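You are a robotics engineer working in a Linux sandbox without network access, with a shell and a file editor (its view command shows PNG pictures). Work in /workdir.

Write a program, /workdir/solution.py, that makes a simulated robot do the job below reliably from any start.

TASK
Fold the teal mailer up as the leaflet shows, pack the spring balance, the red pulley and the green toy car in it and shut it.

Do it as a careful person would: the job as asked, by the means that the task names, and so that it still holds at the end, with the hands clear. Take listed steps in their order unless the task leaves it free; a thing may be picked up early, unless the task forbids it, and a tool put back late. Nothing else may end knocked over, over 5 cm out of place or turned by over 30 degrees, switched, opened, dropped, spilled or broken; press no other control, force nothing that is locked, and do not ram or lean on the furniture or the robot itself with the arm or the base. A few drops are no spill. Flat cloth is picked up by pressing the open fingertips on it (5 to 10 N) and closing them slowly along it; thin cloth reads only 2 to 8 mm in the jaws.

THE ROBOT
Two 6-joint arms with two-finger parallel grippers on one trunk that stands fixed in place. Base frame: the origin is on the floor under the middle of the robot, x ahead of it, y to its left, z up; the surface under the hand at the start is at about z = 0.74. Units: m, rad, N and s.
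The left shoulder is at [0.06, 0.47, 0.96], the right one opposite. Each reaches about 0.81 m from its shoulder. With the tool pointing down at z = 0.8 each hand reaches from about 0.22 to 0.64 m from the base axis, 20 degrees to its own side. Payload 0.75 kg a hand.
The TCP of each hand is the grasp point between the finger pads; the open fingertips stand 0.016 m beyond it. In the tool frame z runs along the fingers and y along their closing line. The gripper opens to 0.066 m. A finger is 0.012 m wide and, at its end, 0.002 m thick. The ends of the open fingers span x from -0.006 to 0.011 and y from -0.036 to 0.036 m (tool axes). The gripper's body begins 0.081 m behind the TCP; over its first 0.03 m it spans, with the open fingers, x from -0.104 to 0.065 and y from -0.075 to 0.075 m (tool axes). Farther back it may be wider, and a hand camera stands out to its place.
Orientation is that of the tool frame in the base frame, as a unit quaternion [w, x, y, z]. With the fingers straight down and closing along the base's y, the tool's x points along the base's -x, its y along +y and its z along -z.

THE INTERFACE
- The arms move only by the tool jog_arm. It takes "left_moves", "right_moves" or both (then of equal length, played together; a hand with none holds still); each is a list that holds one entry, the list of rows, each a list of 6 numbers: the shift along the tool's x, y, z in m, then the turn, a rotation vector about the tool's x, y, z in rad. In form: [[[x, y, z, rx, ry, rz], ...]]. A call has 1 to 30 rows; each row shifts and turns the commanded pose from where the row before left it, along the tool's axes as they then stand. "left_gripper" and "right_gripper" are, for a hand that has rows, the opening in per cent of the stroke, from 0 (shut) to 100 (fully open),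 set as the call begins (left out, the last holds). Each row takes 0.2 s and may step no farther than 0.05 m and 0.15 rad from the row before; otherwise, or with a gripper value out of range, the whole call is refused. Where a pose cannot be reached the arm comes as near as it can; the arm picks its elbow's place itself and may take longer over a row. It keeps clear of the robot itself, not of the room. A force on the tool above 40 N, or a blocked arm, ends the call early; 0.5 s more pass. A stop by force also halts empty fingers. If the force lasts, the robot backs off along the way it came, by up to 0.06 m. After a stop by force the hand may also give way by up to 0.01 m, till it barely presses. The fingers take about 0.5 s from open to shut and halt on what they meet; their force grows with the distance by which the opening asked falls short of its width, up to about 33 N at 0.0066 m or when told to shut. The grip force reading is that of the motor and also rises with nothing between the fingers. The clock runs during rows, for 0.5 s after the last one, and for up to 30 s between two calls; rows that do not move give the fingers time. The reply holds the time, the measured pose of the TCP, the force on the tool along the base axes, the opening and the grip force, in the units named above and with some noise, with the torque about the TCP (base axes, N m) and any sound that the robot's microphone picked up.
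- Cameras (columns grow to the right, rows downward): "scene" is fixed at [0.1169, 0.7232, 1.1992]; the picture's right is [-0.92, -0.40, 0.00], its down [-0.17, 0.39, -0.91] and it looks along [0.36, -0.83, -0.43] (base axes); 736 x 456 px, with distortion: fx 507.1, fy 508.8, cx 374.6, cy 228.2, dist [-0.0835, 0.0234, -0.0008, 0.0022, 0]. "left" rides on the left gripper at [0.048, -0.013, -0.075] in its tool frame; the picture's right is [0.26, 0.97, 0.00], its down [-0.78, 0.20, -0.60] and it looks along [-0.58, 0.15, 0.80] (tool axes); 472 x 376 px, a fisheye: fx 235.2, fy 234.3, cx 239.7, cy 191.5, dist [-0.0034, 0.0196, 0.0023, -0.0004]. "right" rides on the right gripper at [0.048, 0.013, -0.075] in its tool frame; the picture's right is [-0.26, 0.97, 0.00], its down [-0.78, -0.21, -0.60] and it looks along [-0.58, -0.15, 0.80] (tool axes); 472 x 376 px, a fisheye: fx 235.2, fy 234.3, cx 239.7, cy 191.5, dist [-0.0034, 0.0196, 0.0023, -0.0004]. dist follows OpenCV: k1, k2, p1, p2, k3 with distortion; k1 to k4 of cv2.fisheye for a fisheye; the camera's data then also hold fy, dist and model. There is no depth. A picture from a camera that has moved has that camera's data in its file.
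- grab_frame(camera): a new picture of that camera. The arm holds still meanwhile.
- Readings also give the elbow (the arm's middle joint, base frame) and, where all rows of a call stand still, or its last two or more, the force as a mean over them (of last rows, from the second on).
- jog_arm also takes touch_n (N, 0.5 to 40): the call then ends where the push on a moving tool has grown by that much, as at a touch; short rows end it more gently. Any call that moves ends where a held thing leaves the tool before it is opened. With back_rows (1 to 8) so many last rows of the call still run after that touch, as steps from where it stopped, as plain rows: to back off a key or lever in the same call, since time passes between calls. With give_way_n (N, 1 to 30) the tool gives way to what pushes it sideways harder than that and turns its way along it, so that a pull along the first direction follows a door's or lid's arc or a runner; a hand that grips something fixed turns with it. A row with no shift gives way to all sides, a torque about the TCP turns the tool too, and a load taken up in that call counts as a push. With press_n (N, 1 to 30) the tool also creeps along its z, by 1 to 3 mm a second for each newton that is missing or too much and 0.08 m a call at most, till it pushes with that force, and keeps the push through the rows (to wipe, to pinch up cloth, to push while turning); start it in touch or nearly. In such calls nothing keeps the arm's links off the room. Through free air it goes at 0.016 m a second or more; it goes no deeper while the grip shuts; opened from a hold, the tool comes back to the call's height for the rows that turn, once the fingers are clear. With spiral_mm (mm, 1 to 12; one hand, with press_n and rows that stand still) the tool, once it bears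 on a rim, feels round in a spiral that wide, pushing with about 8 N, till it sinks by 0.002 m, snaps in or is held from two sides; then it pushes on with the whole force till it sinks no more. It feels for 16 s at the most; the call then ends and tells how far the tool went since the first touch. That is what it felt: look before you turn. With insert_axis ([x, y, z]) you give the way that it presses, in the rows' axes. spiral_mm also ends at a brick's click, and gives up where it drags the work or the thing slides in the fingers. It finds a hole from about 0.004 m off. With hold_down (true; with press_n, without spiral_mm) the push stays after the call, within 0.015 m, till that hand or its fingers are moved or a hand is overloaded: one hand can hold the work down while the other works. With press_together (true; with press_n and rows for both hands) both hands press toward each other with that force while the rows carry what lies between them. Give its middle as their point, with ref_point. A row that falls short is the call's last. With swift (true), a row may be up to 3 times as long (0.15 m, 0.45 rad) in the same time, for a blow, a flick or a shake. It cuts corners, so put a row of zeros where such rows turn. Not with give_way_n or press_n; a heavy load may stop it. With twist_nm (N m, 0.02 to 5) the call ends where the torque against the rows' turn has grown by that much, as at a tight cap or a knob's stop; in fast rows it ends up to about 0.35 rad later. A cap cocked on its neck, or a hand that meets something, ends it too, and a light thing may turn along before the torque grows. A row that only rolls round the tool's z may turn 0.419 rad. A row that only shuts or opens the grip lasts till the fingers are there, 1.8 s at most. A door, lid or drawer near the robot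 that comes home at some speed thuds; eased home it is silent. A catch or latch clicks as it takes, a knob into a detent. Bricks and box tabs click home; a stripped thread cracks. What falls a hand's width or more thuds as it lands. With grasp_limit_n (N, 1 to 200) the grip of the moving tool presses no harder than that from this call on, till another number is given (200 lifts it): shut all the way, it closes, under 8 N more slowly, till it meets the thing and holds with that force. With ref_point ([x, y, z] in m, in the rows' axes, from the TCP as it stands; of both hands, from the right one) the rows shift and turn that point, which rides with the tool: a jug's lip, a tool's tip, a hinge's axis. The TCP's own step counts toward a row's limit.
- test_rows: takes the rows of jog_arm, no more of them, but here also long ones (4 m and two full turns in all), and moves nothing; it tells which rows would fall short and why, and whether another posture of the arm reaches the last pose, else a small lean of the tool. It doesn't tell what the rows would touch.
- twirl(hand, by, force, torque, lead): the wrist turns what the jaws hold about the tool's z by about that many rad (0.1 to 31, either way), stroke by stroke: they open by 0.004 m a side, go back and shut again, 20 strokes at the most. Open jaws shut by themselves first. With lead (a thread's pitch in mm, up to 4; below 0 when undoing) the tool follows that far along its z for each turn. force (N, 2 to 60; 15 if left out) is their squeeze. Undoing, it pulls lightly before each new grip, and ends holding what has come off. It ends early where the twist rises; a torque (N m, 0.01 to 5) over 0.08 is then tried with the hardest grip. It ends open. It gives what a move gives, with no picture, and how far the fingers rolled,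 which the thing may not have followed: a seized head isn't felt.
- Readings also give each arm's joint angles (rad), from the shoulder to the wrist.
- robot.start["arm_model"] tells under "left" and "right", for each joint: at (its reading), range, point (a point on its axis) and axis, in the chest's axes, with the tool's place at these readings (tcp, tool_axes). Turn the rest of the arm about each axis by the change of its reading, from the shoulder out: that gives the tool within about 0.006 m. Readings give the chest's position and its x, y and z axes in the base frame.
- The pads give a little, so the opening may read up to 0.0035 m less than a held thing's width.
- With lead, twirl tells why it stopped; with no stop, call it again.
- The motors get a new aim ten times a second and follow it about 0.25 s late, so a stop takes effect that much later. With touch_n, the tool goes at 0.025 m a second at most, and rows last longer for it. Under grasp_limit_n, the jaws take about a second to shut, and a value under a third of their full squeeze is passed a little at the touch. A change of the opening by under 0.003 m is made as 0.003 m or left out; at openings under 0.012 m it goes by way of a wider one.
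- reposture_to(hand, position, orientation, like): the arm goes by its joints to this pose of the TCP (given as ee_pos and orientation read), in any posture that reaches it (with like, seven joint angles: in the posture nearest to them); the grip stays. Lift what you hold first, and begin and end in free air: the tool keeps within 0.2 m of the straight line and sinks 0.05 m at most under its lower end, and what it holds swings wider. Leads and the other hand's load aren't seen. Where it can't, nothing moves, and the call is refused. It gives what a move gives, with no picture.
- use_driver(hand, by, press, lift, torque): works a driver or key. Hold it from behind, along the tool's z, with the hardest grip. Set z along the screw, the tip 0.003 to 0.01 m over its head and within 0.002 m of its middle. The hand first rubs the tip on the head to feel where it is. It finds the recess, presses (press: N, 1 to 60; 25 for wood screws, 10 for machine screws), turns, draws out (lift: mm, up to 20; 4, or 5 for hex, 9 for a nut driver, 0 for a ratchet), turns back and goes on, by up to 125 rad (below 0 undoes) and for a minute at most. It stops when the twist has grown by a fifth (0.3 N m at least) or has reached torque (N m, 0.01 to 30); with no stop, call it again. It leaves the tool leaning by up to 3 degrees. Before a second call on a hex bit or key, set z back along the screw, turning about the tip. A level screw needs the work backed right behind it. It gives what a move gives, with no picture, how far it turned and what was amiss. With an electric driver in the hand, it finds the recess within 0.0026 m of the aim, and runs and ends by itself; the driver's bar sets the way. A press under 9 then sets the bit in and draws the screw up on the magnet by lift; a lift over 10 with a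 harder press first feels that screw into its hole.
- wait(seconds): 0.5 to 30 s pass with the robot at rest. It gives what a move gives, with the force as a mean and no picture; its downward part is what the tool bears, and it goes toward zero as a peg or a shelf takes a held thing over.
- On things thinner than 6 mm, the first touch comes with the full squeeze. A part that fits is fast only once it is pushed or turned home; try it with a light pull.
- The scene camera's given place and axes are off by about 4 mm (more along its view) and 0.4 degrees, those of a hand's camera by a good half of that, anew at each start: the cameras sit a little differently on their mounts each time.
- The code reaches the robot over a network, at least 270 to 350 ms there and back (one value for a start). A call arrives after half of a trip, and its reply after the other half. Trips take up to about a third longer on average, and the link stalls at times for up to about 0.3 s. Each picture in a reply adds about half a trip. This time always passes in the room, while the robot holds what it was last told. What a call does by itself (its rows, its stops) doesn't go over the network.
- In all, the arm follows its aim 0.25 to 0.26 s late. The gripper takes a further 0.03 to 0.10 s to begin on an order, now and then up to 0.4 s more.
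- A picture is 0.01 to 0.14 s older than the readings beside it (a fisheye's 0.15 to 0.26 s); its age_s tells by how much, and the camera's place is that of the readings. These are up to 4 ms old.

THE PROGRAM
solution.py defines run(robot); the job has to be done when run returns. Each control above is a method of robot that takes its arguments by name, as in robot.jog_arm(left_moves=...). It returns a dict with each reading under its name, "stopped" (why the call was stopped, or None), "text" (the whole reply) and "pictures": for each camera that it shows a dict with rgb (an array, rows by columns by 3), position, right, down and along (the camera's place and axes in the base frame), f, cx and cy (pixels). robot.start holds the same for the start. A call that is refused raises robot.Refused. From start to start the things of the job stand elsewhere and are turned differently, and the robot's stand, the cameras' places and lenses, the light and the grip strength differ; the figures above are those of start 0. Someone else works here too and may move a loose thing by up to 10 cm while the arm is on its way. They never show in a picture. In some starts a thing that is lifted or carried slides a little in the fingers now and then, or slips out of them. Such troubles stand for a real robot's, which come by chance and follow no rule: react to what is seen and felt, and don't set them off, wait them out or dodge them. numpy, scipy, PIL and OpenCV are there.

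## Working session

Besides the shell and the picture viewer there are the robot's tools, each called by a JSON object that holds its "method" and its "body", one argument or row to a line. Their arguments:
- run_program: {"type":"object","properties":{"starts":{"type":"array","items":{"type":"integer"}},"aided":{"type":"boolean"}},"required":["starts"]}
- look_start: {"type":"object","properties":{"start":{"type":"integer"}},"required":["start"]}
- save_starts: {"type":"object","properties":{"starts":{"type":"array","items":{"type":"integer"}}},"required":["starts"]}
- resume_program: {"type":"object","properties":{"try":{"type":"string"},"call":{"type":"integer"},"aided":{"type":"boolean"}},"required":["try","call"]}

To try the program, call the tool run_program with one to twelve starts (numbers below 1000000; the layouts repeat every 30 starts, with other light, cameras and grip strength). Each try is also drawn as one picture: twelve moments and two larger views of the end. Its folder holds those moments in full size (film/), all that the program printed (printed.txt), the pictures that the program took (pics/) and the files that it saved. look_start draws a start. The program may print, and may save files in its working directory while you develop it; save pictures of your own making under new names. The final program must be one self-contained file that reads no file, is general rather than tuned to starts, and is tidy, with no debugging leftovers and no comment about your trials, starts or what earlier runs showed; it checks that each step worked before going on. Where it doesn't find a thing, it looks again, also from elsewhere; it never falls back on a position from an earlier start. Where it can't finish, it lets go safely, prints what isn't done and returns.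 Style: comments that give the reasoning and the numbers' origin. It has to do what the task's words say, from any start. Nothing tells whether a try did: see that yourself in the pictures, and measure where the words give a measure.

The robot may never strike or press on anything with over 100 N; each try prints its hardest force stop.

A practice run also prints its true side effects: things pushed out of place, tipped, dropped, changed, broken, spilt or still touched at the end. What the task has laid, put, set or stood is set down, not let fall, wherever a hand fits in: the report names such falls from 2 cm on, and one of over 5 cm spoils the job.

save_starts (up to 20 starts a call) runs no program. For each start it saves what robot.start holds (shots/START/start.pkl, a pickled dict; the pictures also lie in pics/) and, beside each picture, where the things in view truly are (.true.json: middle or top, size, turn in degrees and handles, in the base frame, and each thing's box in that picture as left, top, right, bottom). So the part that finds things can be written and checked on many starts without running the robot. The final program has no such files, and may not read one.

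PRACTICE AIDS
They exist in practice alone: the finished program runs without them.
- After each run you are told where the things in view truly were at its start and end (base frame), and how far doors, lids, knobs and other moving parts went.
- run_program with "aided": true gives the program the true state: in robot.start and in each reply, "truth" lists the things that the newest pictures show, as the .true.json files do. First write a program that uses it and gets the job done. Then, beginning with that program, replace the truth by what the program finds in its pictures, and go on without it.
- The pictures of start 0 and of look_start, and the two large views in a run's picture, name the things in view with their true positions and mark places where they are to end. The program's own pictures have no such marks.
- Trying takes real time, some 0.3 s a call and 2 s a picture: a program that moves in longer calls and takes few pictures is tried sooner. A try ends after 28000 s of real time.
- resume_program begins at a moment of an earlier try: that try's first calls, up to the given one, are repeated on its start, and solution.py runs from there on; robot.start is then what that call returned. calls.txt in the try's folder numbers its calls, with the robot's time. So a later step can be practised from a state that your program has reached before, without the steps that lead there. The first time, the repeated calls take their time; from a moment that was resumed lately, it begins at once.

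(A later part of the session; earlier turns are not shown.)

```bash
    if hand.side == 'right' and hand.rig.angles['right back ear'] < 20:
        v = np.interp(hand.rig.mailer[1, 3], (.09, .2), (15, 58))
    return press_on(hand, aim(100, 58, (0, 0, 1)), (-16, v, CARD), vec(-.004, 0, TIP), 15, 90)


def hold_ridge(hand):
    """On top of a rolled side wall. At 50 degrees the finger rail is 12 mm clear of the tuck."""
    return press_on(hand, aim(90, 50, (-1, 0, 0)), (-5, 84, 64), MIDDLE, 10, 40)


WALL_GRIP = jaws(84.8, 46, 90, u=-20, lean=34)


def hold_wall(hand):
    """Grips a rolled side wall, which also keeps the box from turning."""
    hand.work_with(MIDDLE)
    hand.travel(moved(WALL_GRIP, -20, 0, 55), 36)
    hand.arrive(WALL_GRIP)
    hand.go(gap=0, still=3)
    if hand.arm.gap < 4:        # the double wall is 10 mm thick
        raise Setback('the wall is not between the fingers')
    hand.go(push=(0, 0, -5), rows=2, still=1)
    return 5


def release(rig):
    """Takes the holding hand off the mailer."""
    if not rig.hold:
        return
    hand, how, rig.hold = Hand(rig, rig.hold.side), rig.hold.how, None
    hand.go(push=(0, 0, 0), rows=2)
    if how is hold_wall:
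        hand.go(gap=36, still=2)
        hand.shift(-20, 0, 60)
        return
    hand.shift(z=7, rows=2)
    if how is hold_ridge:       # shut fingertips can wedge on the ridge and would lift the box
        hand.go(gap=12, still=2)
    hand.go(backed(hand.goal(), -80 / hand.goal()[2, 2]))


# ==================================================================================================
# Moving the mailer on the table
# ==================================================================================================

SLIDING = 5     # N on a fingertip: its pad holds at about 1 of the load, the card slides at 0.3


def haul(rig, sides):
    """The arms give 3 mm a newton sideways, so push is added till the fingertips have arrived."""
    arms = [rig.arms[side] for side in sides]
    for _ in range(4):
        lag = {a.side: (apply(a.goal, a.point) - apply(a.true(), a.point)) * (1e3, 1e3, 0)
               for a in arms}
        if max(map(np.linalg.norm, lag.values())) < 3:
            break
        rig.move({a.side: [a.goal] for a in arms}, rows=2, still=1,
                 push={a.side: a.push + np.clip(.3 * lag[a.side], -2, 2) for a in arms})


def drag(hand, target):
    """Slides the mailer with the hand that presses on its floor. One fingertip cannot turn it."""
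    rig = hand.rig
    way = target[:3, 3] - rig.mailer[:3, 3]
    pull = rig.mailer[:3, :3].T @ unit(way) * hand.mirror * SLIDING / 3
    hand.go(push=(0, 0, -SLIDING), rows=2)
    hand.go(hand.local(pose(p=way) @ hand.arm.goal), push=pull - (0, 0, SLIDING),
            step=.008, still=1)
    haul(rig, [hand.side])
    rig.mailer = pose(p=way) @ rig.mailer
    release(rig)


def straighten(hand, target):
    """Slides and turns the box with the hand that grips its wall."""
    rig = hand.rig
    hand.go(push=(0, 0, 0), rows=2)
    grip = inv(rig.mailer) @ hand.arm.goal
    hand.go([hand.local(between(rig.mailer, target, t) @ grip) for t in steps(0, 1, .2)],
            step=.008, turn=.05, still=2)
    rig.mailer = target
    release(rig)


# Where fingertips may press the blank, as (u, v): the farther apart, the better they turn it.
PRESS_SPOTS = ((0, 180), (0, 125), (35, 60), (85, 108), (165, 60))


def turn_blank(rig, target, spots):
    """Slides and turns the blank under the shut fingertips of both hands."""
    hands, point, start = [Hand(rig, side) for side in SIDES], vec(.009, 0, TIP), rig.mailer
    axes, spot = {}, {}
    for hand in hands:
        hand.work_with(point)
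        axes[hand.side] = hand.mirrored(pose(aim(90, 65)))[:3, :3]
        # Nearer than x = 0.275 the finger rail would meet the robot's stand.
        options = [vec(u, v, CARD) * hand.mirror / 1e3 for u, v in spots]
        spot[hand.side] = next((p for p in options if min(apply(start, p)[0], apply(target, p)[0])
                                > .275), options[-1])

    def poses(places, z=0):
        return {side: [tip_at(axes[side], apply(M, spot[side]) * 1e3 + (0, 0, z), point)
                       for M in places] for side in SIDES}

    for hand in hands:
        hand.travel(hand.local(poses([start], 70)[hand.side][0]), 0)
    rig.move(poses([start], 10), free=True)
    rig.settle(*SIDES)
    for hand in hands:
        hand.touch(hand.local(poses([start])[hand.side][0]), 2.5)
        axes[hand.side], spot[hand.side] = hand.arm.goal[:3, :3], apply(inv(start) @ hand.arm.goal, point)
        hand.bear(SLIDING)
    down, pull = vec(0, 0, -SLIDING), {}
    for side in SIDES:
        way = apply(target, spot[side]) - apply(start, spot[side])
        pull[side] = way / (np.linalg.norm(way) + .004) * SLIDING / 3 + down
    rig.move(poses([between(start, target, t) for t in steps(0, 1, .2)]), pull, step=.008, still=2)
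    haul(rig, SIDES)
    rig.mailer = target
    rig.move(poses([target]), dict.fromkeys(SIDES, down))
    rig.move(poses([target], 8), dict.fromkeys(SIDES, (0, 0, 0)), rows=3)
    rig.move(poses([target], 60), free=True)


# ==================================================================================================
# Front wall, back wall and ears
# ==================================================================================================

def lift_edge(hand, u, hinge, length, top, force, held_at, seconds=0):
    """Bends up a flap that lies flat, so that a finger fits under it. False if the edge slid off.

    The flap reaches from its crease at v = hinge outward by `length`. One pad pushes on its cut
    edge toward the holding hand and carries it up by friction, which holds to about `top` degrees.
    """
    hand.work_with(MIDDLE + (0, OPEN / 2e3, 0))
    inward, table = unit((held_at[0] - u, held_at[1] - hinge - length, 0)) * force, 0

    def tip(radius, angle=0, up=0):
        c, s = cos_sin(angle)
        return jaws(hinge + radius * c, table + up + radius * s, 75, OPEN, OUTER, u, 0)

    hand.travel(tip(length + 5, 0, 60), OPEN)
    for out in (5, 10):
        hand.arrive(tip(length + out, 0, 10))
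        felt = hand.touch(tip(length + out), 4)
        if felt < CARD + .4:        # else the tip stands on the card
            break
    hand.arm.table, table = felt - .5, felt + .3
    for _ in range(3):      # the tip must slide on the table; where it sticks, it goes a bit higher
        hand.go(tip(length - 1), push=inward - (0, 0, 1), rows=3, still=1)
        if hand.place()[1] < hinge + length + 2.5 or hand.upward_force() < 10:
            break
        table += .7
    hinge += np.clip(hand.place()[1] - hinge - length, -6, 3)       # the edge is where it is felt
    hand.go(tip(length, 0, 6), push=inward, rows=4)
    hand.go([tip(length, a) for a in steps(np.degrees(6 / length), top, np.degrees(3 / length))],
            push=inward * .7 - (0, 0, 1.5))
    kept = hand.error()[1] > -6     # with nothing to push against, the hand swings in
    if seconds:
        hand.dwell(seconds)
    hand.go(tip(length + 2, top), push=(0, 0, 0), rows=2)
    hand.go(tip(length + 20, top * .6))
    return kept


def ear_pinch(end, wall, rise, up=36, out=10):
    """Pads on the ear of the back (end = 1) or front wall, `up` along it and `out` from its root.

    Near the table the hand cannot lie in the wall's plane, so the ear is bent into the hand's.
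    """
    name, ear = WALL[end], f'left {WALL[end]} ear'
    z = aim(90, rise)[:, 2]
    _, along_wall, off_wall = frames({name: wall})[name][:3, :3].T @ z
    F = frames({name: wall, ear: np.degrees(np.arctan2(-off_wall, -along_wall))})[ear]
    R = np.array([np.cross(F[:3, 2], z), F[:3, 2], z]).T
    if (R[:, 0] @ F[:3, 0] > 0) != (end > 0):       # this roll suits the wall's whole swing
        R = R * (-1, -1, 1)
    return tip_at(R, on_card(F, end * (54 + up), 85 + out))


def raise_wall(hand, end):
    """Takes the wall by its lifted ear and holds it at 143 degrees, from where it returns to 84.

    Farther than that the ear's corner would meet the side flap.
    """
    def swing(start, stop):
        return [ear_pinch(end, a, np.interp(a, (0, 50), (42, 35))) for a in steps(start, stop, 4)]

    hand.work_with(MIDDLE)
    angle, table = hand.rig.angles[WALL[end]], hand.arm.table
    if angle < 12:      # still flat: the lower finger slides in under the ear
        angle, under = 0, moved(ear_pinch(end, 0, 42, 33, 28), z=1 + table)
        hand.travel(moved(under, 0, 30, 35), 45)
        hand.arrive(moved(under, v=30))
        hand.go(under, step=.006)
        hand.go(gap=10, still=2)
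        hand.go(moved(ear_pinch(end, 0, 42), z=table), step=.006)
    else:
        hand.travel(backed(swing(angle, angle)[0], 70), 45)
        hand.arrive(swing(angle, angle)[0], step=.012)
    hand.go(gap=0, still=2)
    if hand.arm.gap < 1:
        raise Setback('the ear is not between the fingers')
    for start, stop, force in ((0, 40, 2.5), (40, 90, 2.5), (90, 143, 2)):
        if stop > angle:
            hand.go(swing(max(start, angle), stop), push=(-force * end, 0, 0))
    hand.dwell(30)
    hand.go(swing(143, 90), push=(0, 0, 0))
    hand.go(gap=53, still=2)        # wide, and then out on the level, so that no finger hooks it
    hand.shift(v=60)


def fold_ear(hand, end):
    """Sweeps an ear in with shut fingertips and holds it at 150 degrees; it returns to about 87."""
    name, ear = WALL[end], f'left {WALL[end]} ear'
    # At the back the finger rail stands upright, to pass the lid's wing, and comes within 2 cm of
    # the table. Where the board has forced the mailer far to the left, the hand stays steeper.
    cramped = np.interp(hand.rig.bench[1, 3], (.16, BENCH_Y_MOST), (0, 8)) * (hand.side == 'right')

    def sweep(angle, wall=84):
        # The tip sinks toward the floor as it goes in, to stay under the wall, which leans inward.
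        up = np.interp(angle, (20, 70, 130), (33, 25, 13))
        tip = on_card(frames({name: wall, ear: angle})[ear], end * (54 + up), 121, -5.5)
        extra = np.interp(angle, (-20, 45), (6, 0))
        if end > 0:
            azimuth = np.interp(angle, (0, 90, 170), (75, 90, 105 + cramped / 2))
            return tip_at(aim(azimuth, 37 + max(extra, cramped)) @ Rz(-90), tip)
        return tip_at(aim(np.interp(angle, (90, 170), (80, 70)), 40 + extra) @ Rz(-135), tip)

    hand.work_with(MIDDLE)
    behind = moved(sweep(-20, hand.rig.angles[name]), 11 if end > 0 else -17)
    hand.travel(moved(behind, 0, 40, 30), 0)
    hand.arrive(behind)
    for start, stop in ((-10, 90), (90, 140), (140, 150)):
        hand.go([sweep(a) for a in steps(start, stop, 9)])
    hand.dwell(20)
    hand.go([sweep(a) for a in steps(150, 75, 10)])
    hand.shift(0, 60, 50)


def square_walls(hand):
    """Folding the ears leaves front and back wall leaning out, and so the ears too high for the side
    walls to roll over. Both are pushed just past upright, the back one by the lid's wing."""
    def front(u, z=48):
        return jaws(62, z, 72, u=u, lean=14)

    def back(u, v=104, z=128):
        return jaws(v, z, 38, u=u, lean=0)

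    hand.work_with(MIDDLE)
    hand.travel(front(-98, 85), 0)
    hand.arrive(front(-98))
    hand.go(front(-59), step=.008, still=2)
    hand.go(front(-90), step=.008)
    hand.go(front(-90, 90))
    behind = 84 + 128 * np.tan(np.radians(90 - hand.rig.angles['back']))
    hand.travel(back(behind, 155, 150))
    hand.arrive(back(behind))
    hand.go(back(51), step=.008, still=2)
    hand.go(back(98), step=.008)
    hand.go(back(98, 160, 150))


# ==================================================================================================
# Side walls
# ==================================================================================================

def on_outer(outer, up, off=0):
    """(v, z) of a point `up` mm along the outer wall and `off` mm outside its middle."""
    return vec(88.2, CARD / 2) + up * cos_sin(outer) + off * cos_sin(outer - 90)


def on_inner(outer, top, inner, along):
    """(v, z) of a point on the inner wall's outside, `along` mm from its crease."""
    total = outer + top + inner
    return (on_outer(outer, 59.1) + 6.8 * cos_sin(outer + top) + along * cos_sin(total)
            + CARD / 2 * cos_sin(total - 90))


def raise_side(hand):
    """Scoops up the side flap with one finger and bends it over the ears.

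    The crease with the greatest load takes all the bending: the bottom one till the outer wall
    meets the ears, then the top one. Let go, the flap stands as an open L.
    """
    def finger(p, rise):
        return jaws(*p, rise, 56, OUTER)

    hand.work_with(MIDDLE)
    low = 4.5 + hand.arm.table
    hand.travel(finger((222, 40), 58), 56)
    hand.arrive(finger((217, low), 58))
    hand.go()
    hand.go([finger((202, low), 54), finger((172, low + 4), 50)], step=.008)
    if hand.error()[1] > 14:
        raise Setback('the finger met the edge of the flap')
    for outer, rise in ((25, 48), (50, 48), (70, 50), (90, 52)):
        hand.go(finger(on_inner(outer, 3, 15, 15), rise), step=.008)
    for top, rise in ((20, 52), (40, 54), (60, 56), (80, 58), (95, 60)):
        hand.go(finger(on_inner(91, top, 15, 15), rise), step=.005)
    hand.dwell(5)
    hand.go([finger(on_inner(outer, top, 15, 15), 56)
             for outer, top in ((88, 60), (65, 45), (40, 40))], step=.008)
    hand.shift(v=25)


def roll_over(hand):
    """The inner finger carries the open L over the ears, and the closing jaws turn it down."""
    def finger(outer, bend, rise, gap, out=0):
        top = min(bend - 10, 92)        # the top crease takes the first right angle
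        return jaws(*on_inner(outer, top, bend - top, 41) + (out, 0), rise, gap, INNER)

    hand.travel(finger(45, 57, 62, 56, 55), 56)
    hand.go(finger(45, 57, 62, 56, 12), free=True)
    for stage in ((50, 60, 65), (70, 72, 70), (83, 85, 72), (85, 105, 74)):
        hand.go(finger(*stage, 56), step=.006)
    for stage in ((87, 120, 77, 52), (89, 135, 82, 42), (90, 150, 87, 33)):
        hand.go(finger(*stage), gap=stage[-1], push=(0, 0, -3), rows=3)
    hand.go(jaws(79, hand.place()[2], 90), gap=22, push=(0, 0, 0), rows=3)


def curl_over(hand):
    """For a flap that has been rolled and has sprung out again, and so is curled too tightly for
    roll_over: the outer finger stands the wall up, then the inner one turns the curl down."""
    def finger(outer, off=2):
        return jaws(*on_outer(outer, 42, off), min(outer - 4, 50), OPEN, OUTER)

    start = min(hand.rig.angles[hand.own('outer')], 70)
    hand.travel(moved(finger(start - 4, 8), v=40), OPEN)
    hand.go(finger(start - 4, 8), free=True)
    for outer in steps(start, 90, 18):
        hand.go(finger(outer), push=(0, -2.5, 0), step=.006)
    for top, inner, rise in ((47, 64, 50), (58, 70, 58), (70, 76, 68), (82, 82, 80)):
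        tip = on_inner(90, top, inner, 17)
        gap = (90 - tip[0]) / cos_sin(rise)[1]      # keeps the outer finger on the wall's outside
        hand.go(jaws(*tip, rise, gap, INNER), gap=gap, push=(0, -2.5, -2), rows=3, still=1)
    hand.go(jaws(81, 45, 90), gap=20, push=(0, 0, 0), rows=2)


def roll_side(hand):
    """Rolls the raised flap into a double wall and draws its tabs down into the floor's slots."""
    rig, clicks = hand.rig, hand.rig.clicks
    hand.work_with(MIDDLE)
    curled = rig.angles[hand.own('top')] + rig.angles[hand.own('inner')] >= 85
    (curl_over if curled else roll_over)(hand)
    # The grip sets the wall's thickness, and with that whether the tabs stand over their slots.
    for grip in (13, 17, 10, 20):
        hand.go(jaws(83.5, 29, 90))
        # The tabs scrape across the floor, so the hand lifts a little while it squeezes.
        hand.go(jaws(84.5, 31, 90), gap=0, push=(0, 0, 2), rows=3, still=2)
        if hand.arm.gap > 11:
            hand.go(push=(0, 0, 7), rows=2, still=2)
        if hand.arm.gap > 11:       # the finished wall is 10 mm thick
            raise Setback('the wall does not close')
        hand.go(push=(0, 0, 0), still=3, grasp_limit_n=grip)
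        hand.arm.goal = hand.arm.true()
        for force in range(12, 37, 4):      # in steps, so that the pads do not shoot down the wall
            hand.go(push=(0, 0, -force), rows=2, still=1)
            if rig.clicks > clicks or hand.error()[2] < -7 or hand.upward_force() > 30:
                break
        hand.arm.goal = hand.arm.true()
        hand.go(push=(0, 0, 0), rows=2)
        hand.go(gap=20, still=2, grasp_limit_n=200)
        if rig.clicks > clicks:
            break
    hand.go(jaws(84.5, 30, 90), gap=36, still=1)
    hand.shift(z=80)


def press_ridge(hand, forces):
    """Presses a rolled wall home from above."""
    def ridge(z):
        return tip_at(aim(180, 76, (0, 1, 0)), (-8, 82.5, z))

    hand.work_with(MIDDLE)
    hand.travel(ridge(100), 0)
    hand.arrive(ridge(72))
    hand.go(ridge(63), step=.004)
    for force in forces:
        hand.go(push=(0, 0, -force), rows=2, still=1)
    hand.go(push=(0, 0, 0), rows=2)
    hand.shift(z=50)


# ==================================================================================================
# Tuck, wings and lid
# ==================================================================================================
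# The lid has no catch. It stays shut because the tuck springs against the front wall, so the tuck
# must never be bent much past 115 degrees, and so rests at 54. It is bent on to enter the box only
# while the lid goes down, starting from nearly upright.

POISED = {'lid': 13, 'tuck': 54}
LID_SPRING = 35     # degrees by which the lid returns from wherever it has been bent to


def on_lid(lid, along, behind=0):
    return on_card(frames({'back': 90, 'lid': lid})['lid'], 113 + along, 0, -behind)


def fold_tuck(hand, lid_to=None):
    """Takes the tuck by its end and sets its crease; before that, if asked, the lid's as well."""
    lid, tuck = hand.rig.angles['lid'], hand.rig.angles['tuck']
    # The hand comes aslant from beyond the tuck's free edge, unless that hangs down into the box.
    skew = cos_sin(np.interp(lid + tuck, (110, 165), (25, -20)))

    def grip(lid, tuck):
        F = frames({'back': 90, 'lid': lid, 'tuck': tuck})['tuck']
        return tip_at(tool_axes(-F[:3, :3] @ (skew[1], skew[0], 0), F[:3, 0]), on_card(F, 241.7, 60))

    hand.pinch(grip(lid, tuck), 60)
    if lid_to is not None and abs(lid - lid_to) > 5:
        past = lid_to + LID_SPRING * np.sign(lid_to - lid)
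        hand.go([grip(a, tuck) for a in (*steps(lid, past, 6), *steps(past, lid_to, 7))])
        lid = lid_to
    past = 110 if tuck < 68 else 20
    hand.go([grip(lid, a) for a in steps(tuck, past, 6)])
    hand.go([grip(lid, a) for a in steps(past, 57.5, 7)])
    hand.unpinch(60)


def fold_wing(hand):
    """Carries the wing to 80 degrees, as far as the hand gets round. It returns to about 44."""
    def grip(wing):
        F = frames({'back': 88, 'left wing': wing})['left wing']
        c, s = cos_sin(58)
        return tip_at(tool_axes(-F[:3, :3] @ (s, c, 0), -F[:3, 0]), on_card(F, 178, 115.7))

    start = hand.rig.angles[hand.own('wing')]
    hand.pinch(grip(start), 50)
    hand.go([grip(a) for a in steps(start, 80, 6)])
    hand.dwell(10)
    hand.go([grip(a) for a in steps(80, 45, 7)])
    hand.unpinch(45)


def crease_wing(hand):
    """Straddles the lid's edge and squeezes the wing almost flat on the lid. It returns to about 92,
    which passes inside the side wall."""
    def astride(u, v):
        return tip_at(aim(90, 20), (u, v, 118))

    def front_finger_on(wing):      # 35 mm out on the wing, with the jaws 50 mm open
        c, s = cos_sin(wing)
        return astride(52.5 - 35 * s + 2 * c + 25, 76.7 + 35 * c + 2 * s)

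    start = hand.rig.angles[hand.own('wing')] - 12
    hand.work_with(MIDDLE)
    hand.travel(moved(front_finger_on(start), v=50), 50)
    hand.arrive(moved(front_finger_on(start), v=8))
    for wing in steps(start + 5, 140, 19):
        hand.go([front_finger_on(wing - 9), front_finger_on(wing)],
                push=-1.5 * vec(*cos_sin(wing), 0), step=.006)
    hand.go(astride(52, 48), gap=30, push=(0, 0, 0), rows=3)
    hand.go(astride(52, 48), gap=18, rows=3, still=2)
    if abs(hand.error()[:2]).max() < 10:        # else the wing is not in the jaws
        hand.dwell(30)
    hand.go(astride(45, 55), gap=46, rows=3, still=1)
    hand.go(astride(45, 135))


def lean_lid(hand):
    """Bends the lid back to rest at -30 degrees, which makes room for the hand that packs."""
    def fingers(lid, off=0):
        return tip_at(aim(163, np.interp(lid, (-60, 0), (55, 40))),
                      on_lid(lid, 82, -5 - off) - (0, 5, 0))

    hand.work_with(MIDDLE)
    hand.travel(backed(fingers(0, 25), 50), 0)
    hand.go(fingers(0, 25), free=True)
    for start, stop in ((10, -25), (-25, -50), (-50, -68)):
        hand.go([fingers(a) for a in steps(start, stop, 5)], push=(1, 0, -.5))
    hand.go([fingers(a) for a in steps(-68, -25, 8)], push=(0, 0, 0))
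    hand.go(backed(hand.goal(), 70))


def swing_lid(hand):
    """Pushes the leaning lid forward from behind, near the holding hand so that the box stays put."""
    def fingers(lid, off=0):
        # While the lid leans back, only its upper edge can be reached from above.
        tip = on_lid(lid, 88, 4) if lid > 0 else on_lid(lid, 106) + (9, 0, -17)
        return tip_at(aim(90, 65, (0, 1, 0)), tip + (off, -20, 0))

    first = hand.rig.angles['lid'] - 7
    hand.work_with(MIDDLE)
    hand.travel(moved(fingers(first, 20), 0, 30, 65), 0)
    hand.go(fingers(first, 20), free=True)
    for start, stop in ((first, 0), (0, 30), (30, 50)):
        hand.go([fingers(a) for a in steps(start, stop, 5)], push=(-1, 0, -1))
    hand.go([fingers(a) for a in steps(50, 0, 8)], push=(0, 0, 0))
    hand.shift(15, 20, 60)


def lid_jaws(rear, tilt, gap, v=0, lean=5):
    """Jaws that close along u, the rear fingertip at `rear`, the wrist `tilt` toward the front."""
    return tip_at(Ry(-tilt) @ aim(90, 90 - lean, (0, 1, 0)),
                  rear + (0, v, 0) - gap / 2 * Ry(-tilt)[:, 0])


def lid_press(lid, tilt):
    """The rear fingertip on the lid; the front one hangs free beyond the front wall."""
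    return lid_jaws(on_lid(lid, 72), tilt, 56)


def tuck_in(hand):
    """Takes lid and tuck in a fork from above, bends the tuck under and leads it into the box.

    With the lid upright the fork's push goes into the table and does not shift the box.
    """
    def fork(lid, tuck, slack=0):
        """Pose and opening with the front fingertip on the tuck and the rear one behind the lid."""
        tilt = np.interp(lid, (-20, 10, 70), (-10, 5, 28))
        front = on_card(frames({'back': 90, 'lid': lid, 'tuck': tuck})['tuck'], 247.7, 0, 0)
        across, normal = Ry(-tilt)[:, 0], on_lid(lid, 0, 1) - on_lid(lid, 0)
        gap = (on_lid(lid, 0) - front) @ normal / (across @ normal) + slack
        return lid_jaws(front + across * gap, tilt, gap, -5, 12), gap

    start = hand.rig.angles['lid']
    T, gap = fork(start, hand.rig.angles['tuck'], 12)
    hand.work_with(MIDDLE)
    hand.travel(backed(T, 50), gap)
    hand.arrive(backed(T, 6))
    for tuck, slack in ((75, 9), (95, 7), (107, 4), (117, 0)):
        T, gap = fork(start, tuck, slack)
        hand.go(T, gap=gap, push=(0, 0, -2), rows=3)
        if hand.error()[2] > 7:     # a tuck that bends holds the hand up by 3 mm at most
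            raise Setback('the fingers have missed the tuck')
    for lid in (*steps(start, 52, 12), 58, 64, 70):
        T, gap = fork(lid, 117)
        hand.go(T, gap=gap, push=(-.5, 0, -2), rows=3)
    hand.go(lid_press(72, 10), gap=56, push=(0, 0, -1), rows=3)


def press_lid(hand):
    """Presses the lid home and holds it there, so that its crease takes what set it can."""
    for lid, tilt in ((78, 0), (84, -8), (90, -12)):
        hand.go(lid_press(lid, tilt), rows=2)
    for force in (3, 6, 10):
        hand.go(push=(0, 0, -force), rows=2, still=1)
    hand.rig.call('wait', seconds=30)
    hand.go(push=(0, 0, 0), rows=2)
    hand.shift(z=12, step=.003)
    hand.shift(z=60, step=.01)


E
cat > final/p4.py <<'E'
# ==================================================================================================
# Looking, and getting over setbacks
# ==================================================================================================

LOOKOUT = tip_at(aim(90, 68), (15, 140, 230))       # from here a hand camera sees the whole mailer


def to_lookout(hand, u=0, v=0, z=0):
    """Brings the hand, open, to its lookout, or as near to that as the arm gets unstretched."""
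    for out in range(v, v + 200, 10):
        T = moved(LOOKOUT, u, out, z)
        q = joints(hand.side, hand.world(T))
        if q is not None and q[2] > .45:
            break
    distance, opening = apart(hand.goal(), T)[0], hand.arm.opening
    if distance > .012:     # near the card, shut fingers stay shut on the way
        hand.travel(T, OPEN if distance < .03 or opening > OPEN / 2 else opening)
    if hand.arm.opening < OPEN:
        hand.go(gap=OPEN, still=1)


def look_at(hand, target, nearest):
    """Takes a picture of a point from above, from as near and as steeply as the card allows."""
    for rise, distance in itertools.product((80, 68, 55), np.arange(nearest, .36, .04)):
        # The camera looks inward past the fingers; its clear view lies 15 degrees off the tool's z.
        R = aim(200, rise) @ Ry(15)
        T = pose(R, target - aim(200, rise)[:, 2] * distance - R @ (.048, 0, -.075))
        if off_card(hand.rig, hand.side, T, OPEN) > .03:
            hand.travel(hand.local(T), OPEN)
            break
    return hand.rig.look(hand.side)


def observe(rig, *outcomes):
    """Measures the mailer's pose and creases anew. `outcomes` are the angles it may now have."""
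    outcomes = outcomes or ({},)
    hands = [Hand(rig, side) for side in SIDES if not (rig.hold and rig.hold.side == side)]

    def fits(views, M):
        return [fit_mailer(views, M, rig.angles, outcome, rig.known) for outcome in outcomes]

    def best(views, candidates):
        fit = max(candidates, key=lambda candidate: merit(views, *candidate))
        return fit, (support(views, *fit) > .5).mean()

    # A true fit finds over 80 per cent of its edges. With less, the mailer may have been moved.
    for elsewhere in ((0, 0, 0), (-20, 40, 40)):
        for hand in hands:
            to_lookout(hand, *elsewhere)
        pictures = [rig.look(camera) for camera in [hand.side for hand in hands] + ['scene']]
        views = [View(picture, rig.camera_pose(picture)) for picture in pictures]
        fit, seen = best(views, fits(views, rig.mailer))
        if seen < .78:
            M = search_widely(views, rig.mailer, fit[1])
            fit, seen = best(views, [fit] + fits(views, M))
        if seen >= .78:
            break
    if seen < .5:
        raise Stuck('the mailer cannot be made out')
    rig.mailer, rig.angles = fit


def take_hold(hand, how):
    """Holds the mailer down. Holding can shift it a little, so it is measured afterwards."""
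    rig = hand.rig
    if rig.hold and (rig.hold.side, rig.hold.how) == (hand.side, how):
        return
    if rig.hold:
        release(rig)
        observe(rig)
    before = rig.mailer
    rig.hold = Hold(hand.side, how, how(hand))
    observe(rig)
    if apart(before, rig.mailer)[0] > .015:
        raise Setback('the mailer has shifted')


def recover(rig):
    """After a setback: frees what is pinched, draws back along the fingers and lets the box go."""
    for side in SIDES:
        hand, arm = Hand(rig, side), rig.arms[side]
        arm.push, arm.goal = np.zeros(3), arm.true()
        if (rig.hold and rig.hold.side == side) or hand.place()[2] > 200:
            continue
        pinching = arm.opening < OPEN / 2 and arm.gap > 1 and not rig.load
        try:
            hand.shift(z=2, gap=arm.gap + 25 if pinching else None, still=2, grasp_limit_n=200)
            hand.go(moved(backed(hand.goal(), 45), z=10), step=.012)
        except Setback as setback:
            print(f'The {side} hand could not draw back all the way: {setback}')
    release(rig)


def recentre(rig, strictly=False):
    """Brings the mailer back to where both arms can work on it, if it has wandered off."""
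    for _ in range(3):
        distance, angle = apart(rig.mailer, rig.bench)
        flat = max(rig.angles['left outer'], rig.angles['right outer']) < 8
        straight = np.degrees(angle) < (5 if strictly else 8) or not (flat or rig.locked)
        if distance < (.012 if strictly else .025) and straight:
            return
        if rig.locked:
            hand = max((Hand(rig, side) for side in rig.locked),
                       key=lambda h: joints(h.side, h.world(WALL_GRIP)) is not None)
            take_hold(hand, hold_wall)
            straighten(hand, rig.bench)
        elif flat:
            release(rig)
            turn_blank(rig, rig.bench, PRESS_SPOTS[:1])
        else:
            take_hold(Hand(rig, 'left'), hold_floor)
            drag(Hand(rig, 'left'), rig.bench)
        observe(rig)


def work(what, done, action, holder, *outcomes, tries=3, last=False):
    """Repeats action(attempt) till done(angles), with the holder (hand, way to hold) in place.

    `last` says that this hold is not needed afterwards, so both hands can look at the result.
    """
    rig, upset = holder[0].rig, False
    for attempt in range(tries):
        if done(rig.angles):
            return
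        if attempt:
            print(f'Once more: {what}')
        try:
            recentre(rig, upset)
            take_hold(*holder)
            action(attempt)
            if last:
                release(rig)
        except Setback as setback:
            print(f'Setback ({what}): {setback}')
            upset = True
            recover(rig)
        observe(rig, *outcomes)
    if not done(rig.angles):
        raise Stuck(f'could not {what}')


# ==================================================================================================
# Getting ready
# ==================================================================================================

# Both arms reach all round a mailer at x = 0.345, clear of the robot's stand and of the leaflet.
# It lies as far to the left of y = 0.07 as the board requires and the right arm's reach allows.
BENCH_X, BENCH_Y_LEAST, BENCH_Y_MOST = .345, .07, .21
# Room that the right hand sweeps: from u, to u, out to v. The first number is how far in from the
# board's rim an obstacle must lie to count: at 0 the board itself, at 25 only the goods on it.
ROOM_FLAT = ((0, -65, 20, 253), (0, -65, 100, 233), (0, -120, 220, 150),
             (25, -65, 30, 275), (25, -95, 150, 262))
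ROOM_RAISED = ((0, -70, 70, 122), (25, -70, 70, 145))
# Poses for the calibration: x and y from the blank's middle, z, lean of the fingers and roll. The
# far ones are safe with an uncalibrated arm; the near ones span the postures of the work.
FAR = ((.02, .06, .98, (0, .3), 0), (.04, .02, .9, (-.2, .45), -.6), (.02, 0, .86, (-.1, .7), .3))
NEAR = ((.05, 0, .93, (-.3, .45), 0), (.07, .04, .85, (-.3, .15), -1.2),
        (.04, -.02, .84, (-.1, .8), -.2), (.08, 0, .86, (-.3, .7), 1.), (.11, 0, .86, (-.5, .5), 0))


def choose_bench(rig, room):
    corners = vec((1, 1), (1, -1), (-1, -1), (-1, 1))
    y = BENCH_Y_LEAST
    for inset, u_from, u_to, v in room:
        outline = np.c_[corners * (BOARD_SIZE / 2 - inset) / 1e3, np.zeros(4)]
        rim = apply(rig.board, np.linspace(outline, np.roll(outline, 1, 0), 60).reshape(-1, 3))
        u = (rim[:, 0] - BENCH_X) * 1e3
        y = np.max(rim[(u > u_from) & (u < u_to), 1] + v / 1e3, initial=y)
    # Far to the left, a slight turn brings the back ear nearer to the right shoulder.
    yaw = np.interp(y, (.16, BENCH_Y_MOST), (0, -3))
    rig.bench = pose(Rz(yaw), (BENCH_X, min(y, BENCH_Y_MOST), TABLE))


def parked(rig, side):
    s = LEFTWARD[side]
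    return pose(tool_axes((0, -.3 * s, -1), (-1, 0, 0)),
                (.35, np.clip(rig.mailer[1, 3] + .27 * s, -.3, .42), .97))


def sweep_to(rig, side, T):
    rig.move({side: [T]}, step=.045, turn=.14, free=True)


def survey(rig, side, stations, middle):
    """Sights the blank from each station, drawn toward the shoulder where the arm is too short."""
    s = LEFTWARD[side]
    for x, y, z, lean, roll in stations:
        T = pose(tool_axes((lean[0], -s * lean[1], -1), (-np.cos(roll), -s * np.sin(roll), 0)),
                 (middle[0] + x, middle[1] + y * s, z))
        for _ in range(40):
            q = joints(side, T)
            if q is not None and q[2] > .55 and q[1] < 1.1:
                break
            T[:2, 3] += unit((shoulder(side) - T[:3, 3])[:2]) * .01
        sweep_to(rig, side, T)
        add_sighting(rig, rig.look(side))
    sweep_to(rig, side, parked(rig, side))


def see_board(hand):
    """Looks over the right part of the table till the whole board is in view."""
    rig, least = hand.rig, np.inf
    for spot in ((.44, -.26), (.44, -.08), (.5, -.42), (.3, -.35)):
        target = vec(*spot, TABLE + BOARD_TOP)
        for _ in range(3):
            picture = look_at(hand, target, .32)
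            found = find_board(picture, rig.camera_pose(picture))
            if found is None:
                break
            target = found[0][:3, 3]
            if found[1] < least:
                rig.board, least = found
            if least < 12:
                return
    if rig.board is None:
        raise Stuck('the board with the goods is not to be seen')


def look_round(rig, left, right):
    """Finds blank and board, and calibrates the arms."""
    if not rig.places:
        for camera in ('left', 'scene', 'right'):
            add_sighting(rig, Picture(rig, rig.robot.start, camera))
    for side, arm in rig.arms.items():
        rig.anchor(side, forward(side, joints(side, parked(rig, side)) - arm.offsets))
        arm.goal = arm.true()
    for side, y in (('left', .1), ('right', -.15), ('left', .35)):
        if not rig.places:
            survey(rig, side, FAR[:1], (.36, y))
    if not rig.places:
        raise Stuck('the mailer is not to be seen')
    for side in SIDES:
        survey(rig, side, FAR, rig.mailer[:2, 3])
    see_board(right)
    choose_bench(rig, ROOM_FLAT)
    sweep_to(rig, 'right', parked(rig, 'right'))
    for side in SIDES:
        survey(rig, side, NEAR, rig.bench[:2, 3])
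        if sum(s.picture.camera == side for s in rig.sightings) < 4:
            raise Setback(f'the {side} hand has seen too little of the blank')


def lay_out(rig, left, right):
    """Brings the blank to the bench. It is sighted anew before each push and after it."""
    for _ in range(5):
        for hand in (left, right):
            to_lookout(hand)
        rig.places.append(rig.mailer)
        seen = [add_sighting(rig, rig.look(camera)) for camera in (*SIDES, 'scene')]
        if not any(seen):
            survey(rig, 'left', FAR, rig.mailer[:2, 3])
            continue
        distance, angle = apart(rig.mailer, rig.bench)
        if distance < .008 and np.degrees(angle) < 3.5:
            return
        turn_blank(rig, rig.bench, PRESS_SPOTS)
    raise Setback('the blank does not come to its place')


# ==================================================================================================
# Folding
# ==================================================================================================

def fold_walls(rig, left, right):
    holder = (right, hold_flap)
    for end, wall in WALL.items():
        ear = f'left {wall} ear'

        def lift_and_raise(attempt):
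            if attempt and rig.angles[wall] < 12:       # the finger did not get under the ear
                rig.angles[ear] = 0.
            work(f'lift the {ear}', lambda a: a[wall] >= 12 or a[ear] > 8,
                 lambda i: lift_edge(left, 78 * end, 85, 49, 36, 8 + i, (0, -150)),
                 holder, {ear: 16}, tries=5)
            take_hold(*holder)
            raise_wall(left, end)

        work(f'raise the {wall} wall', lambda a: a[wall] > 72, lift_and_raise,
             holder, {wall: 84, ear: -6}, tries=4, last=end < 0)


def fold_ears(rig, left, right):
    for hand, other, end in ((left, right, -1), (left, right, 1), (right, left, 1), (right, left, -1)):
        ear = hand.own(WALL[end] + ' ear')
        work(f'fold the {ear} in', lambda a: a[ear] > 76, lambda i: fold_ear(hand, end),
             (other, hold_floor), {ear: 87, WALL[end]: 77}, last=hand is left and end > 0)


def fold_side(rig, hand, other):
    if hand.side in rig.locked:
        return
    outer, top, inner = strips = [hand.own(strip) for strip in STRIPS]
    holder, kept_edge = (other, hold_floor), True

    def square():
        work('square the walls', lambda a: min(a['front'], a['back']) > 81,
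             lambda i: square_walls(hand), holder, {'front': 83, 'back': 83})

    def lift(attempt):
        nonlocal kept_edge
        kept_edge = lift_edge(hand, -20, 151, 61, 38, 8 + attempt, (0, 0), seconds=3)

    def lifted(angles):     # a small lift hardly shows from above, so it must also have been felt
        return kept_edge and on_card(frames(angles)[inner], 0, 212 * hand.mirror[1], 0)[2] > 8

    def lift_and_raise(attempt):
        if attempt and rig.angles[outer] < 8:
            rig.angles.update(dict.fromkeys(strips, 0.))
        for name in strips:
            rig.known.pop(name, None)
        work(f'lift the {hand.side} flap', lifted, lift, holder, {inner: 13}, tries=5)
        take_hold(*holder)
        raise_side(hand)

    def roll(attempt):
        square()
        take_hold(*holder)
        if rig.angles[outer] < 82:
            roll_side(hand)
        press_ridge(hand, (10, 16, 22) if rig.clicks > clicks or not attempt else (16, 22, 27))

    square()
    work(f'raise the {hand.side} wall', lambda a: a[outer] > 28 and a[top] + a[inner] > 38,
         lift_and_raise, holder, {outer: 42, top: 44, inner: 13}, tries=4)
    choose_bench(rig, ROOM_RAISED)      # with the right flap up, less room is needed
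    clicks = rig.clicks
    square_parts = dict.fromkeys(strips + [hand.own('front ear'), hand.own('back ear')], 90.)
    work(f'roll the {hand.side} wall', lambda a: a[outer] > 82 and rig.clicks > clicks, roll, holder,
         {**square_parts, 'front': 88, 'back': 88}, {outer: 52, top: 48, inner: 60},
         tries=4, last=True)
    rig.locked.append(hand.side)
    rig.known.update(square_parts)
    if len(rig.locked) == 2:
        rig.known.update(front=90., back=90.)
    rig.angles.update(rig.known)


def fold_right_wall(rig, left, right):
    fold_side(rig, right, left)


def fold_left_wall(rig, left, right):
    fold_side(rig, left, right)


def fold_flaps(rig, left, right):
    work('fold the tuck', lambda a: a['tuck'] > 40, lambda i: fold_tuck(left),
         (right, hold_wall), {'tuck': POISED['tuck']})
    for hand, other in ((left, right), (right, left)):
        wing = hand.own('wing')
        work(f'fold the {wing}', lambda a: a[wing] > 32, lambda i: fold_wing(hand),
             (other, hold_wall), {wing: 44})
        work(f'crease the {wing}', lambda a: a[wing] > 83, lambda i: crease_wing(hand),
             (other, hold_wall), {wing: 92}, last=True)
    work('lean the lid back', lambda a: a['lid'] < -18, lambda i: lean_lid(left),
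         (right, hold_ridge), {'lid': -28, 'tuck': 42}, last=True)


def shut_lid(rig, left, right):
    holder = (right, hold_ridge)

    def poised(angles):
        return 6 < angles['lid'] < 22 and 44 < angles['tuck'] < 68

    def poise(attempt):
        if rig.angles['lid'] < -10:
            swing_lid(left)
        else:
            fold_tuck(left, POISED['lid'])

    def shut(attempt):
        if rig.angles['lid'] < 72:
            work('stand the lid up', poised, poise, holder, POISED, tries=4)
            take_hold(*holder)
            tuck_in(left)
        else:       # the tuck is in, but the lid has crept up
            left.work_with(MIDDLE)
            left.travel(moved(lid_press(72, 10), z=50), 56)
            left.arrive(lid_press(72, 10))
        release(rig)        # the wings come down beside the holding hand
        to_lookout(right)
        press_lid(left)

    # With the tuck outside the front wall, the lid springs back to about 54 degrees.
    work('shut the lid', lambda a: a['lid'] > 85, shut, holder,
         {'lid': 90, 'tuck': 90}, {'lid': 54, 'tuck': 44}, tries=4)


# ==================================================================================================
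# Packing
# ==================================================================================================

@dataclass
class Load:
    good: Good
    grip: np.ndarray        # the tool's pose in the frame of the good's berth
    origin: np.ndarray      # the tool's pose where it was picked up


def in_box(rig, place):
    return (abs(apply(inv(rig.mailer), place[:3, 3])[:2]) < (.054, .0815)).all()


def stowed(rig, good, place):
    """In the box, and clear of the way that the tuck takes down the front wall."""
    corners = vec((1, 1, 0), (1, -1, 0), (-1, -1, 0), (-1, 1, 0)) * (good.length, good.body[1], 0)
    return in_box(rig, place) and apply(inv(rig.mailer) @ place, corners / 2e3)[:, 0].min() > -.044


def locate(rig, picture, good):
    """Finds a good in a picture: on the board, or lower down on the table or the box's floor."""
    C = rig.camera_pose(picture)
    board = find_board(picture, C)
    if board and board[1] < 8:
        rig.board = board[0]
    place = find_good(picture, C, good, moved(BOARD_PLANE, v=100), .4)
    if place is None or (abs(apply(inv(rig.board), place[:3, 3])[:2]) < BOARD_SIZE / 2e3).all():
        return place
    floor = TABLE + CARD / 1e3 * in_box(rig, place)
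    return find_good(picture, C, good, pose(p=(*place[:2, 3], floor)), .1)


def seek(hand, good, first):
    """Looks for a good where it should be, then all round, and measures it from close by."""
    rig = hand.rig
    box, board = rig.mailer[:3, 3], rig.board[:3, 3]
    for target in (first, board, (box + board) / 2, box, board + (-.12, 0, 0), board + (0, -.15, 0),
                   board + (.12, 0, 0), box + (-.08, .15, 0)):
        place = locate(rig, look_at(hand, target, .28), good)
        if place is not None:
            place = locate(rig, look_at(hand, place[:3, 3], .2), good)
        if place is not None:
            return place
    raise Stuck(f'the {good.name} is not to be seen')


def berth(rig, good):
    """The good's pose as it is set down: tilted with the hand, its low edge 2 mm over the floor."""
    u, v, tilt = good.berth
    z = CARD + 2 + good.body[1] / 2 * cos_sin(tilt)[1]
    return rig.mailer @ pose(Ry(-tilt) @ Rz(-90), vec(u, v, z) / 1e3)


def choose_grasp(hand, good, place, gap):
    """The tool's pose relative to the good as it lies and to its berth.

    The best grasp is clear of the card, upright, and turns the wrist least.
    """
    rig, options = hand.rig, []
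    for turn, flip, roll in itertools.product((180,) if good is PULLEY else (0, 180),
                                              (0, 180), (0, 20, -20)):
        grip = tip_at(Ry(good.lean) @ Rx(180) @ Rz(flip), (good.grip, 0, 6))
        grasp = pose(Rz(turn) @ Rx(roll)) @ grip
        postures = [joints(hand.side, T) for T in (place @ grasp, berth(rig, good) @ grip)]
        room = min(off_card(rig, hand.side, backed(place @ grasp, d), gap) for d in (0, 30, 60))
        if room > .002 and postures[1] is not None:
            score = min(room, .008) * 1e3 - abs(roll) / 8 - max(abs(q[5]) for q in postures)
            options.append((score, grasp, grip))
    if not options:
        raise Setback('there is no room to grip it')
    return max(options, key=lambda option: option[0])[1:]


def above(T, mm):
    return moved(T, z=mm)


def along_lid(T, mm):
    """Higher by the hand's own tilt away from the lid, but not sideways."""
    return moved(T, *-mm * unit(T[:3, 2] * (1, 0, 1)))


def into_box(T):
    """The way in from the hand's side, over the side wall and in front of the lid's wing."""
    top = along_lid(T, 80)
    return [moved(top, -12, 200 - apply(top, MIDDLE)[1] * 1e3), moved(top, -12), top]


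def holding(hand):
    if hand.arm.gap < 8:        # the narrowest of the goods reads 19 mm
        hand.rig.load = None
    return bool(hand.rig.load)


def pick(hand, good, place, confirmed):
    """Grips a good across its width. `confirmed`: it has been seen twice at this very place."""
    rig, boxed = hand.rig, in_box(hand.rig, place)
    gap, lift = good.body[1] + (10 if boxed else 20), along_lid if boxed else above
    grasp, grip = choose_grasp(hand, good, place, gap)
    T = hand.local(place @ grasp)
    way = into_box(T) if boxed else [above(T, 70)]
    hand.work_with(MIDDLE)
    hand.travel(way[0], gap)
    hand.arrive(way + [lift(T, 25)])
    # It may have been moved while the arm was on its way. A last look also centres the jaws.
    picture = rig.look(hand.side)
    seen = find_good(picture, rig.camera_pose(picture), good, place, .09)
    along, across, yaw = (1, 1, 0) if seen is None else to_planar(inv(place) @ seen)
    yaw = (yaw + np.pi / 2) % np.pi - np.pi / 2
    if abs(along) < .012 and abs(across) < .007 and abs(yaw) < .17:
        T = hand.local(place @ planar(0, across, yaw / 2) @ grasp)
    elif not confirmed:
        hand.go(way[::-1], free=True)
        raise Setback('it lies elsewhere now')
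    hand.go(T, step=.008, free=True)
    hand.go(gap=0, still=4)
    rig.load = Load(good, grip, hand.arm.goal)
    if not holding(hand):
        hand.go(gap=gap, still=2)
        hand.go(way[::-1])
        raise Setback('the jaws came up empty')
    hand.go(lift(T, 25), step=.01)
    hand.go(way[::-1])


def set_down(hand, T, lift):
    """Lowers the load till it is felt to rest, or to T, lets go and rises."""
    hand.go(lift(T, 14), step=.012, free=True)
    limit = max(hand.upward_force() + 6, 9)
    for height in (9, 6, 3, 0):
        hand.go(lift(T, height))
        if hand.upward_force() > limit:
            break
    hand.rig.load = None
    hand.go(gap=hand.arm.gap + 10, still=3)
    hand.go(lift(T, 80), step=.012)


def stow(hand):
    rig, good, grip = hand.rig, hand.rig.load.good, hand.rig.load.grip
    T = hand.local(berth(rig, good) @ grip)
    way = into_box(T)
    hand.travel(way[0])
    hand.go(way[1:], free=True)
    hand.arrive(along_lid(T, 30), step=.012)
    picture, held = rig.look(hand.side), hand.arm.true() @ inv(grip)
    seen = find_good(picture, rig.camera_pose(picture), good, held, .09)
    if not holding(hand):
        raise Setback('it slipped out')
    # If it has slid along the jaws, the hand makes up for that. The look is good to about 7 mm.
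    slid = 0 if seen is None else (inv(held) @ seen)[0, 3]
    if .009 < abs(slid) < .03:
        T = hand.local(berth(rig, good) @ planar(-slid, 0, 0) @ grip)
    set_down(hand, T, along_lid)
    hand.go(way[::-1], free=True)


def pack(hand, good, where):
    """Puts one good in the box, from wherever it lies or falls, till it is seen lying there."""
    rig, place = hand.rig, None
    for attempt in range(9):
        try:
            if not holding(hand):
                before, place = place, seek(hand, good, where)
                where = place[:3, 3]
                if stowed(rig, good, place) or (attempt > 4 and in_box(rig, place)):
                    return
                pick(hand, good, place, before is not None and apart(before, place)[0] < .005)
            stow(hand)
            where = berth(rig, good)[:3, 3]
        except Setback as setback:
            print(f'Setback ({good.name}): {setback}')
            if rig.load and not holding(hand):
                where = vec(*hand.arm.true()[:2, 3], TABLE)
            recover(rig)
    raise Stuck(f'could not pack the {good.name}')


def pack_goods(rig, left, right):
    recentre(rig)
    left.travel(moved(LOOKOUT, v=120))
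    for good in GOODS:
        pack(right, good, rig.board[:3, 3])
    for _ in range(3):      # one may have pushed another aside
        picture = look_at(right, rig.mailer[:3, 3], .24)
        places = [locate(rig, picture, good) for good in GOODS]
        astray = [good for good, place in zip(GOODS, places)
                  if place is None or not stowed(rig, good, place)]
        if not astray:
            break
        for good in astray:
            pack(right, good, rig.mailer[:3, 3])
    observe(rig)


# ==================================================================================================
# The job
# ==================================================================================================

STAGES = [('find the mailer and the goods', look_round),
          ('lay the blank straight', lay_out),
          ('fold up the front and back wall', fold_walls),
          ('fold the ears in', fold_ears),
          ('roll the right wall', fold_right_wall),
          ('roll the left wall', fold_left_wall),
          ('fold the tuck and the wings', fold_flaps),
          ('pack the goods', pack_goods),
          ('shut the lid', shut_lid)]


def carry_out(rig, stage):
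    """Runs a stage. Each skips what is done already, so it can begin again after a setback."""
    for attempt in range(3):
        try:
            if attempt:
                recover(rig)
                if stage not in (look_round, lay_out):
                    observe(rig)
            return stage(rig, Hand(rig, 'left'), Hand(rig, 'right'))
        except Setback as setback:
            print(f'Setback: {setback}')
    raise Stuck('too many setbacks')


def let_go(rig):
    """Puts back what is carried and takes both hands away, as far as each of these works."""
    def put_back():
        hand = Hand(rig, 'right')
        if holding(hand):
            T = hand.local(rig.load.origin)
            hand.travel(above(T, 80))
            set_down(hand, T, above)

    def withdraw(side):
        if not (rig.load and side == 'right'):      # never open the jaws on a load in the air
            to_lookout(Hand(rig, side))

    for step in (lambda: recover(rig), put_back, lambda: withdraw('left'), lambda: withdraw('right')):
        try:
            step()
        except Setback as setback:
            print(f'Setback while letting go: {setback}')


def run(robot):
    rig = Rig(robot)
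    for i, (_, stage) in enumerate(STAGES):
        try:
            carry_out(rig, stage)
        except Exception as trouble:        # whatever went wrong, the hands have to come clear
            print(f'Stopped: {trouble}. Not done: ' + '; '.join(name for name, _ in STAGES[i:]))
            let_go(rig)
            return
    print(f'The goods are packed and the lid is seen shut, at {rig.angles["lid"]:.0f} degrees.')
E
python3 - <<'E'
exec(open('/workdir/dev/ed.py').read())
sub('/workdir/final/p1.py',("        self.mailer = None              # its pose now\n","        # Its pose now. Until it has been seen, this is only a frame for the hands to move in.\n        self.mailer = ON_TABLE @ planar(BENCH_X, 0, 0)\n"))
sub('/workdir/final/p2.py',("    if rig.mailer is not None:\n","    if rig.places:\n"))
E
cat > final/mk.py <<'E'
#!/usr/bin/env python3
# mk.py            -> pure final solution.py
# mk.py e.py [run state] -> dev build with logging (final/dbg.py) and main() from e.py
import sys,pickle,zlib,base64,glob,os
os.chdir('/workdir/final')
src=''.join(open('p%d.py'%i).read() for i in(1,2,3,4))
if len(sys.argv)>1:
    st=None
    if len(sys.argv)>2:
        d=glob.glob('/workdir/runs/%s'%sys.argv[2])[0]; raw=pickle.load(open(d+'/log.pkl','rb'))['states'][sys.argv[3]]
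        st=base64.b64encode(zlib.compress(raw)).decode(); print('resume',os.path.basename(d),'call',pickle.loads(raw)['n'])
    src+=open('dbg.py').read()+open(sys.argv[1]).read()+'\nSTATE=%r\n'%st
compile(src,'s','exec'); open('/workdir/solution.py','w').write(src)
E
cat final/p[1-4].py | wc; cat final/p[1-4].py | awk 'length>100' | wc -l; cat final/p[1-4].py > /tmp/all.py; python3 -m pyflakes /tmp/all.py 2>&1 | head; python3 -c "exec(open('/tmp/all.py').read())"
```

```text
   2534   14768  112242
12
python3.13: No module named pyflakes
```

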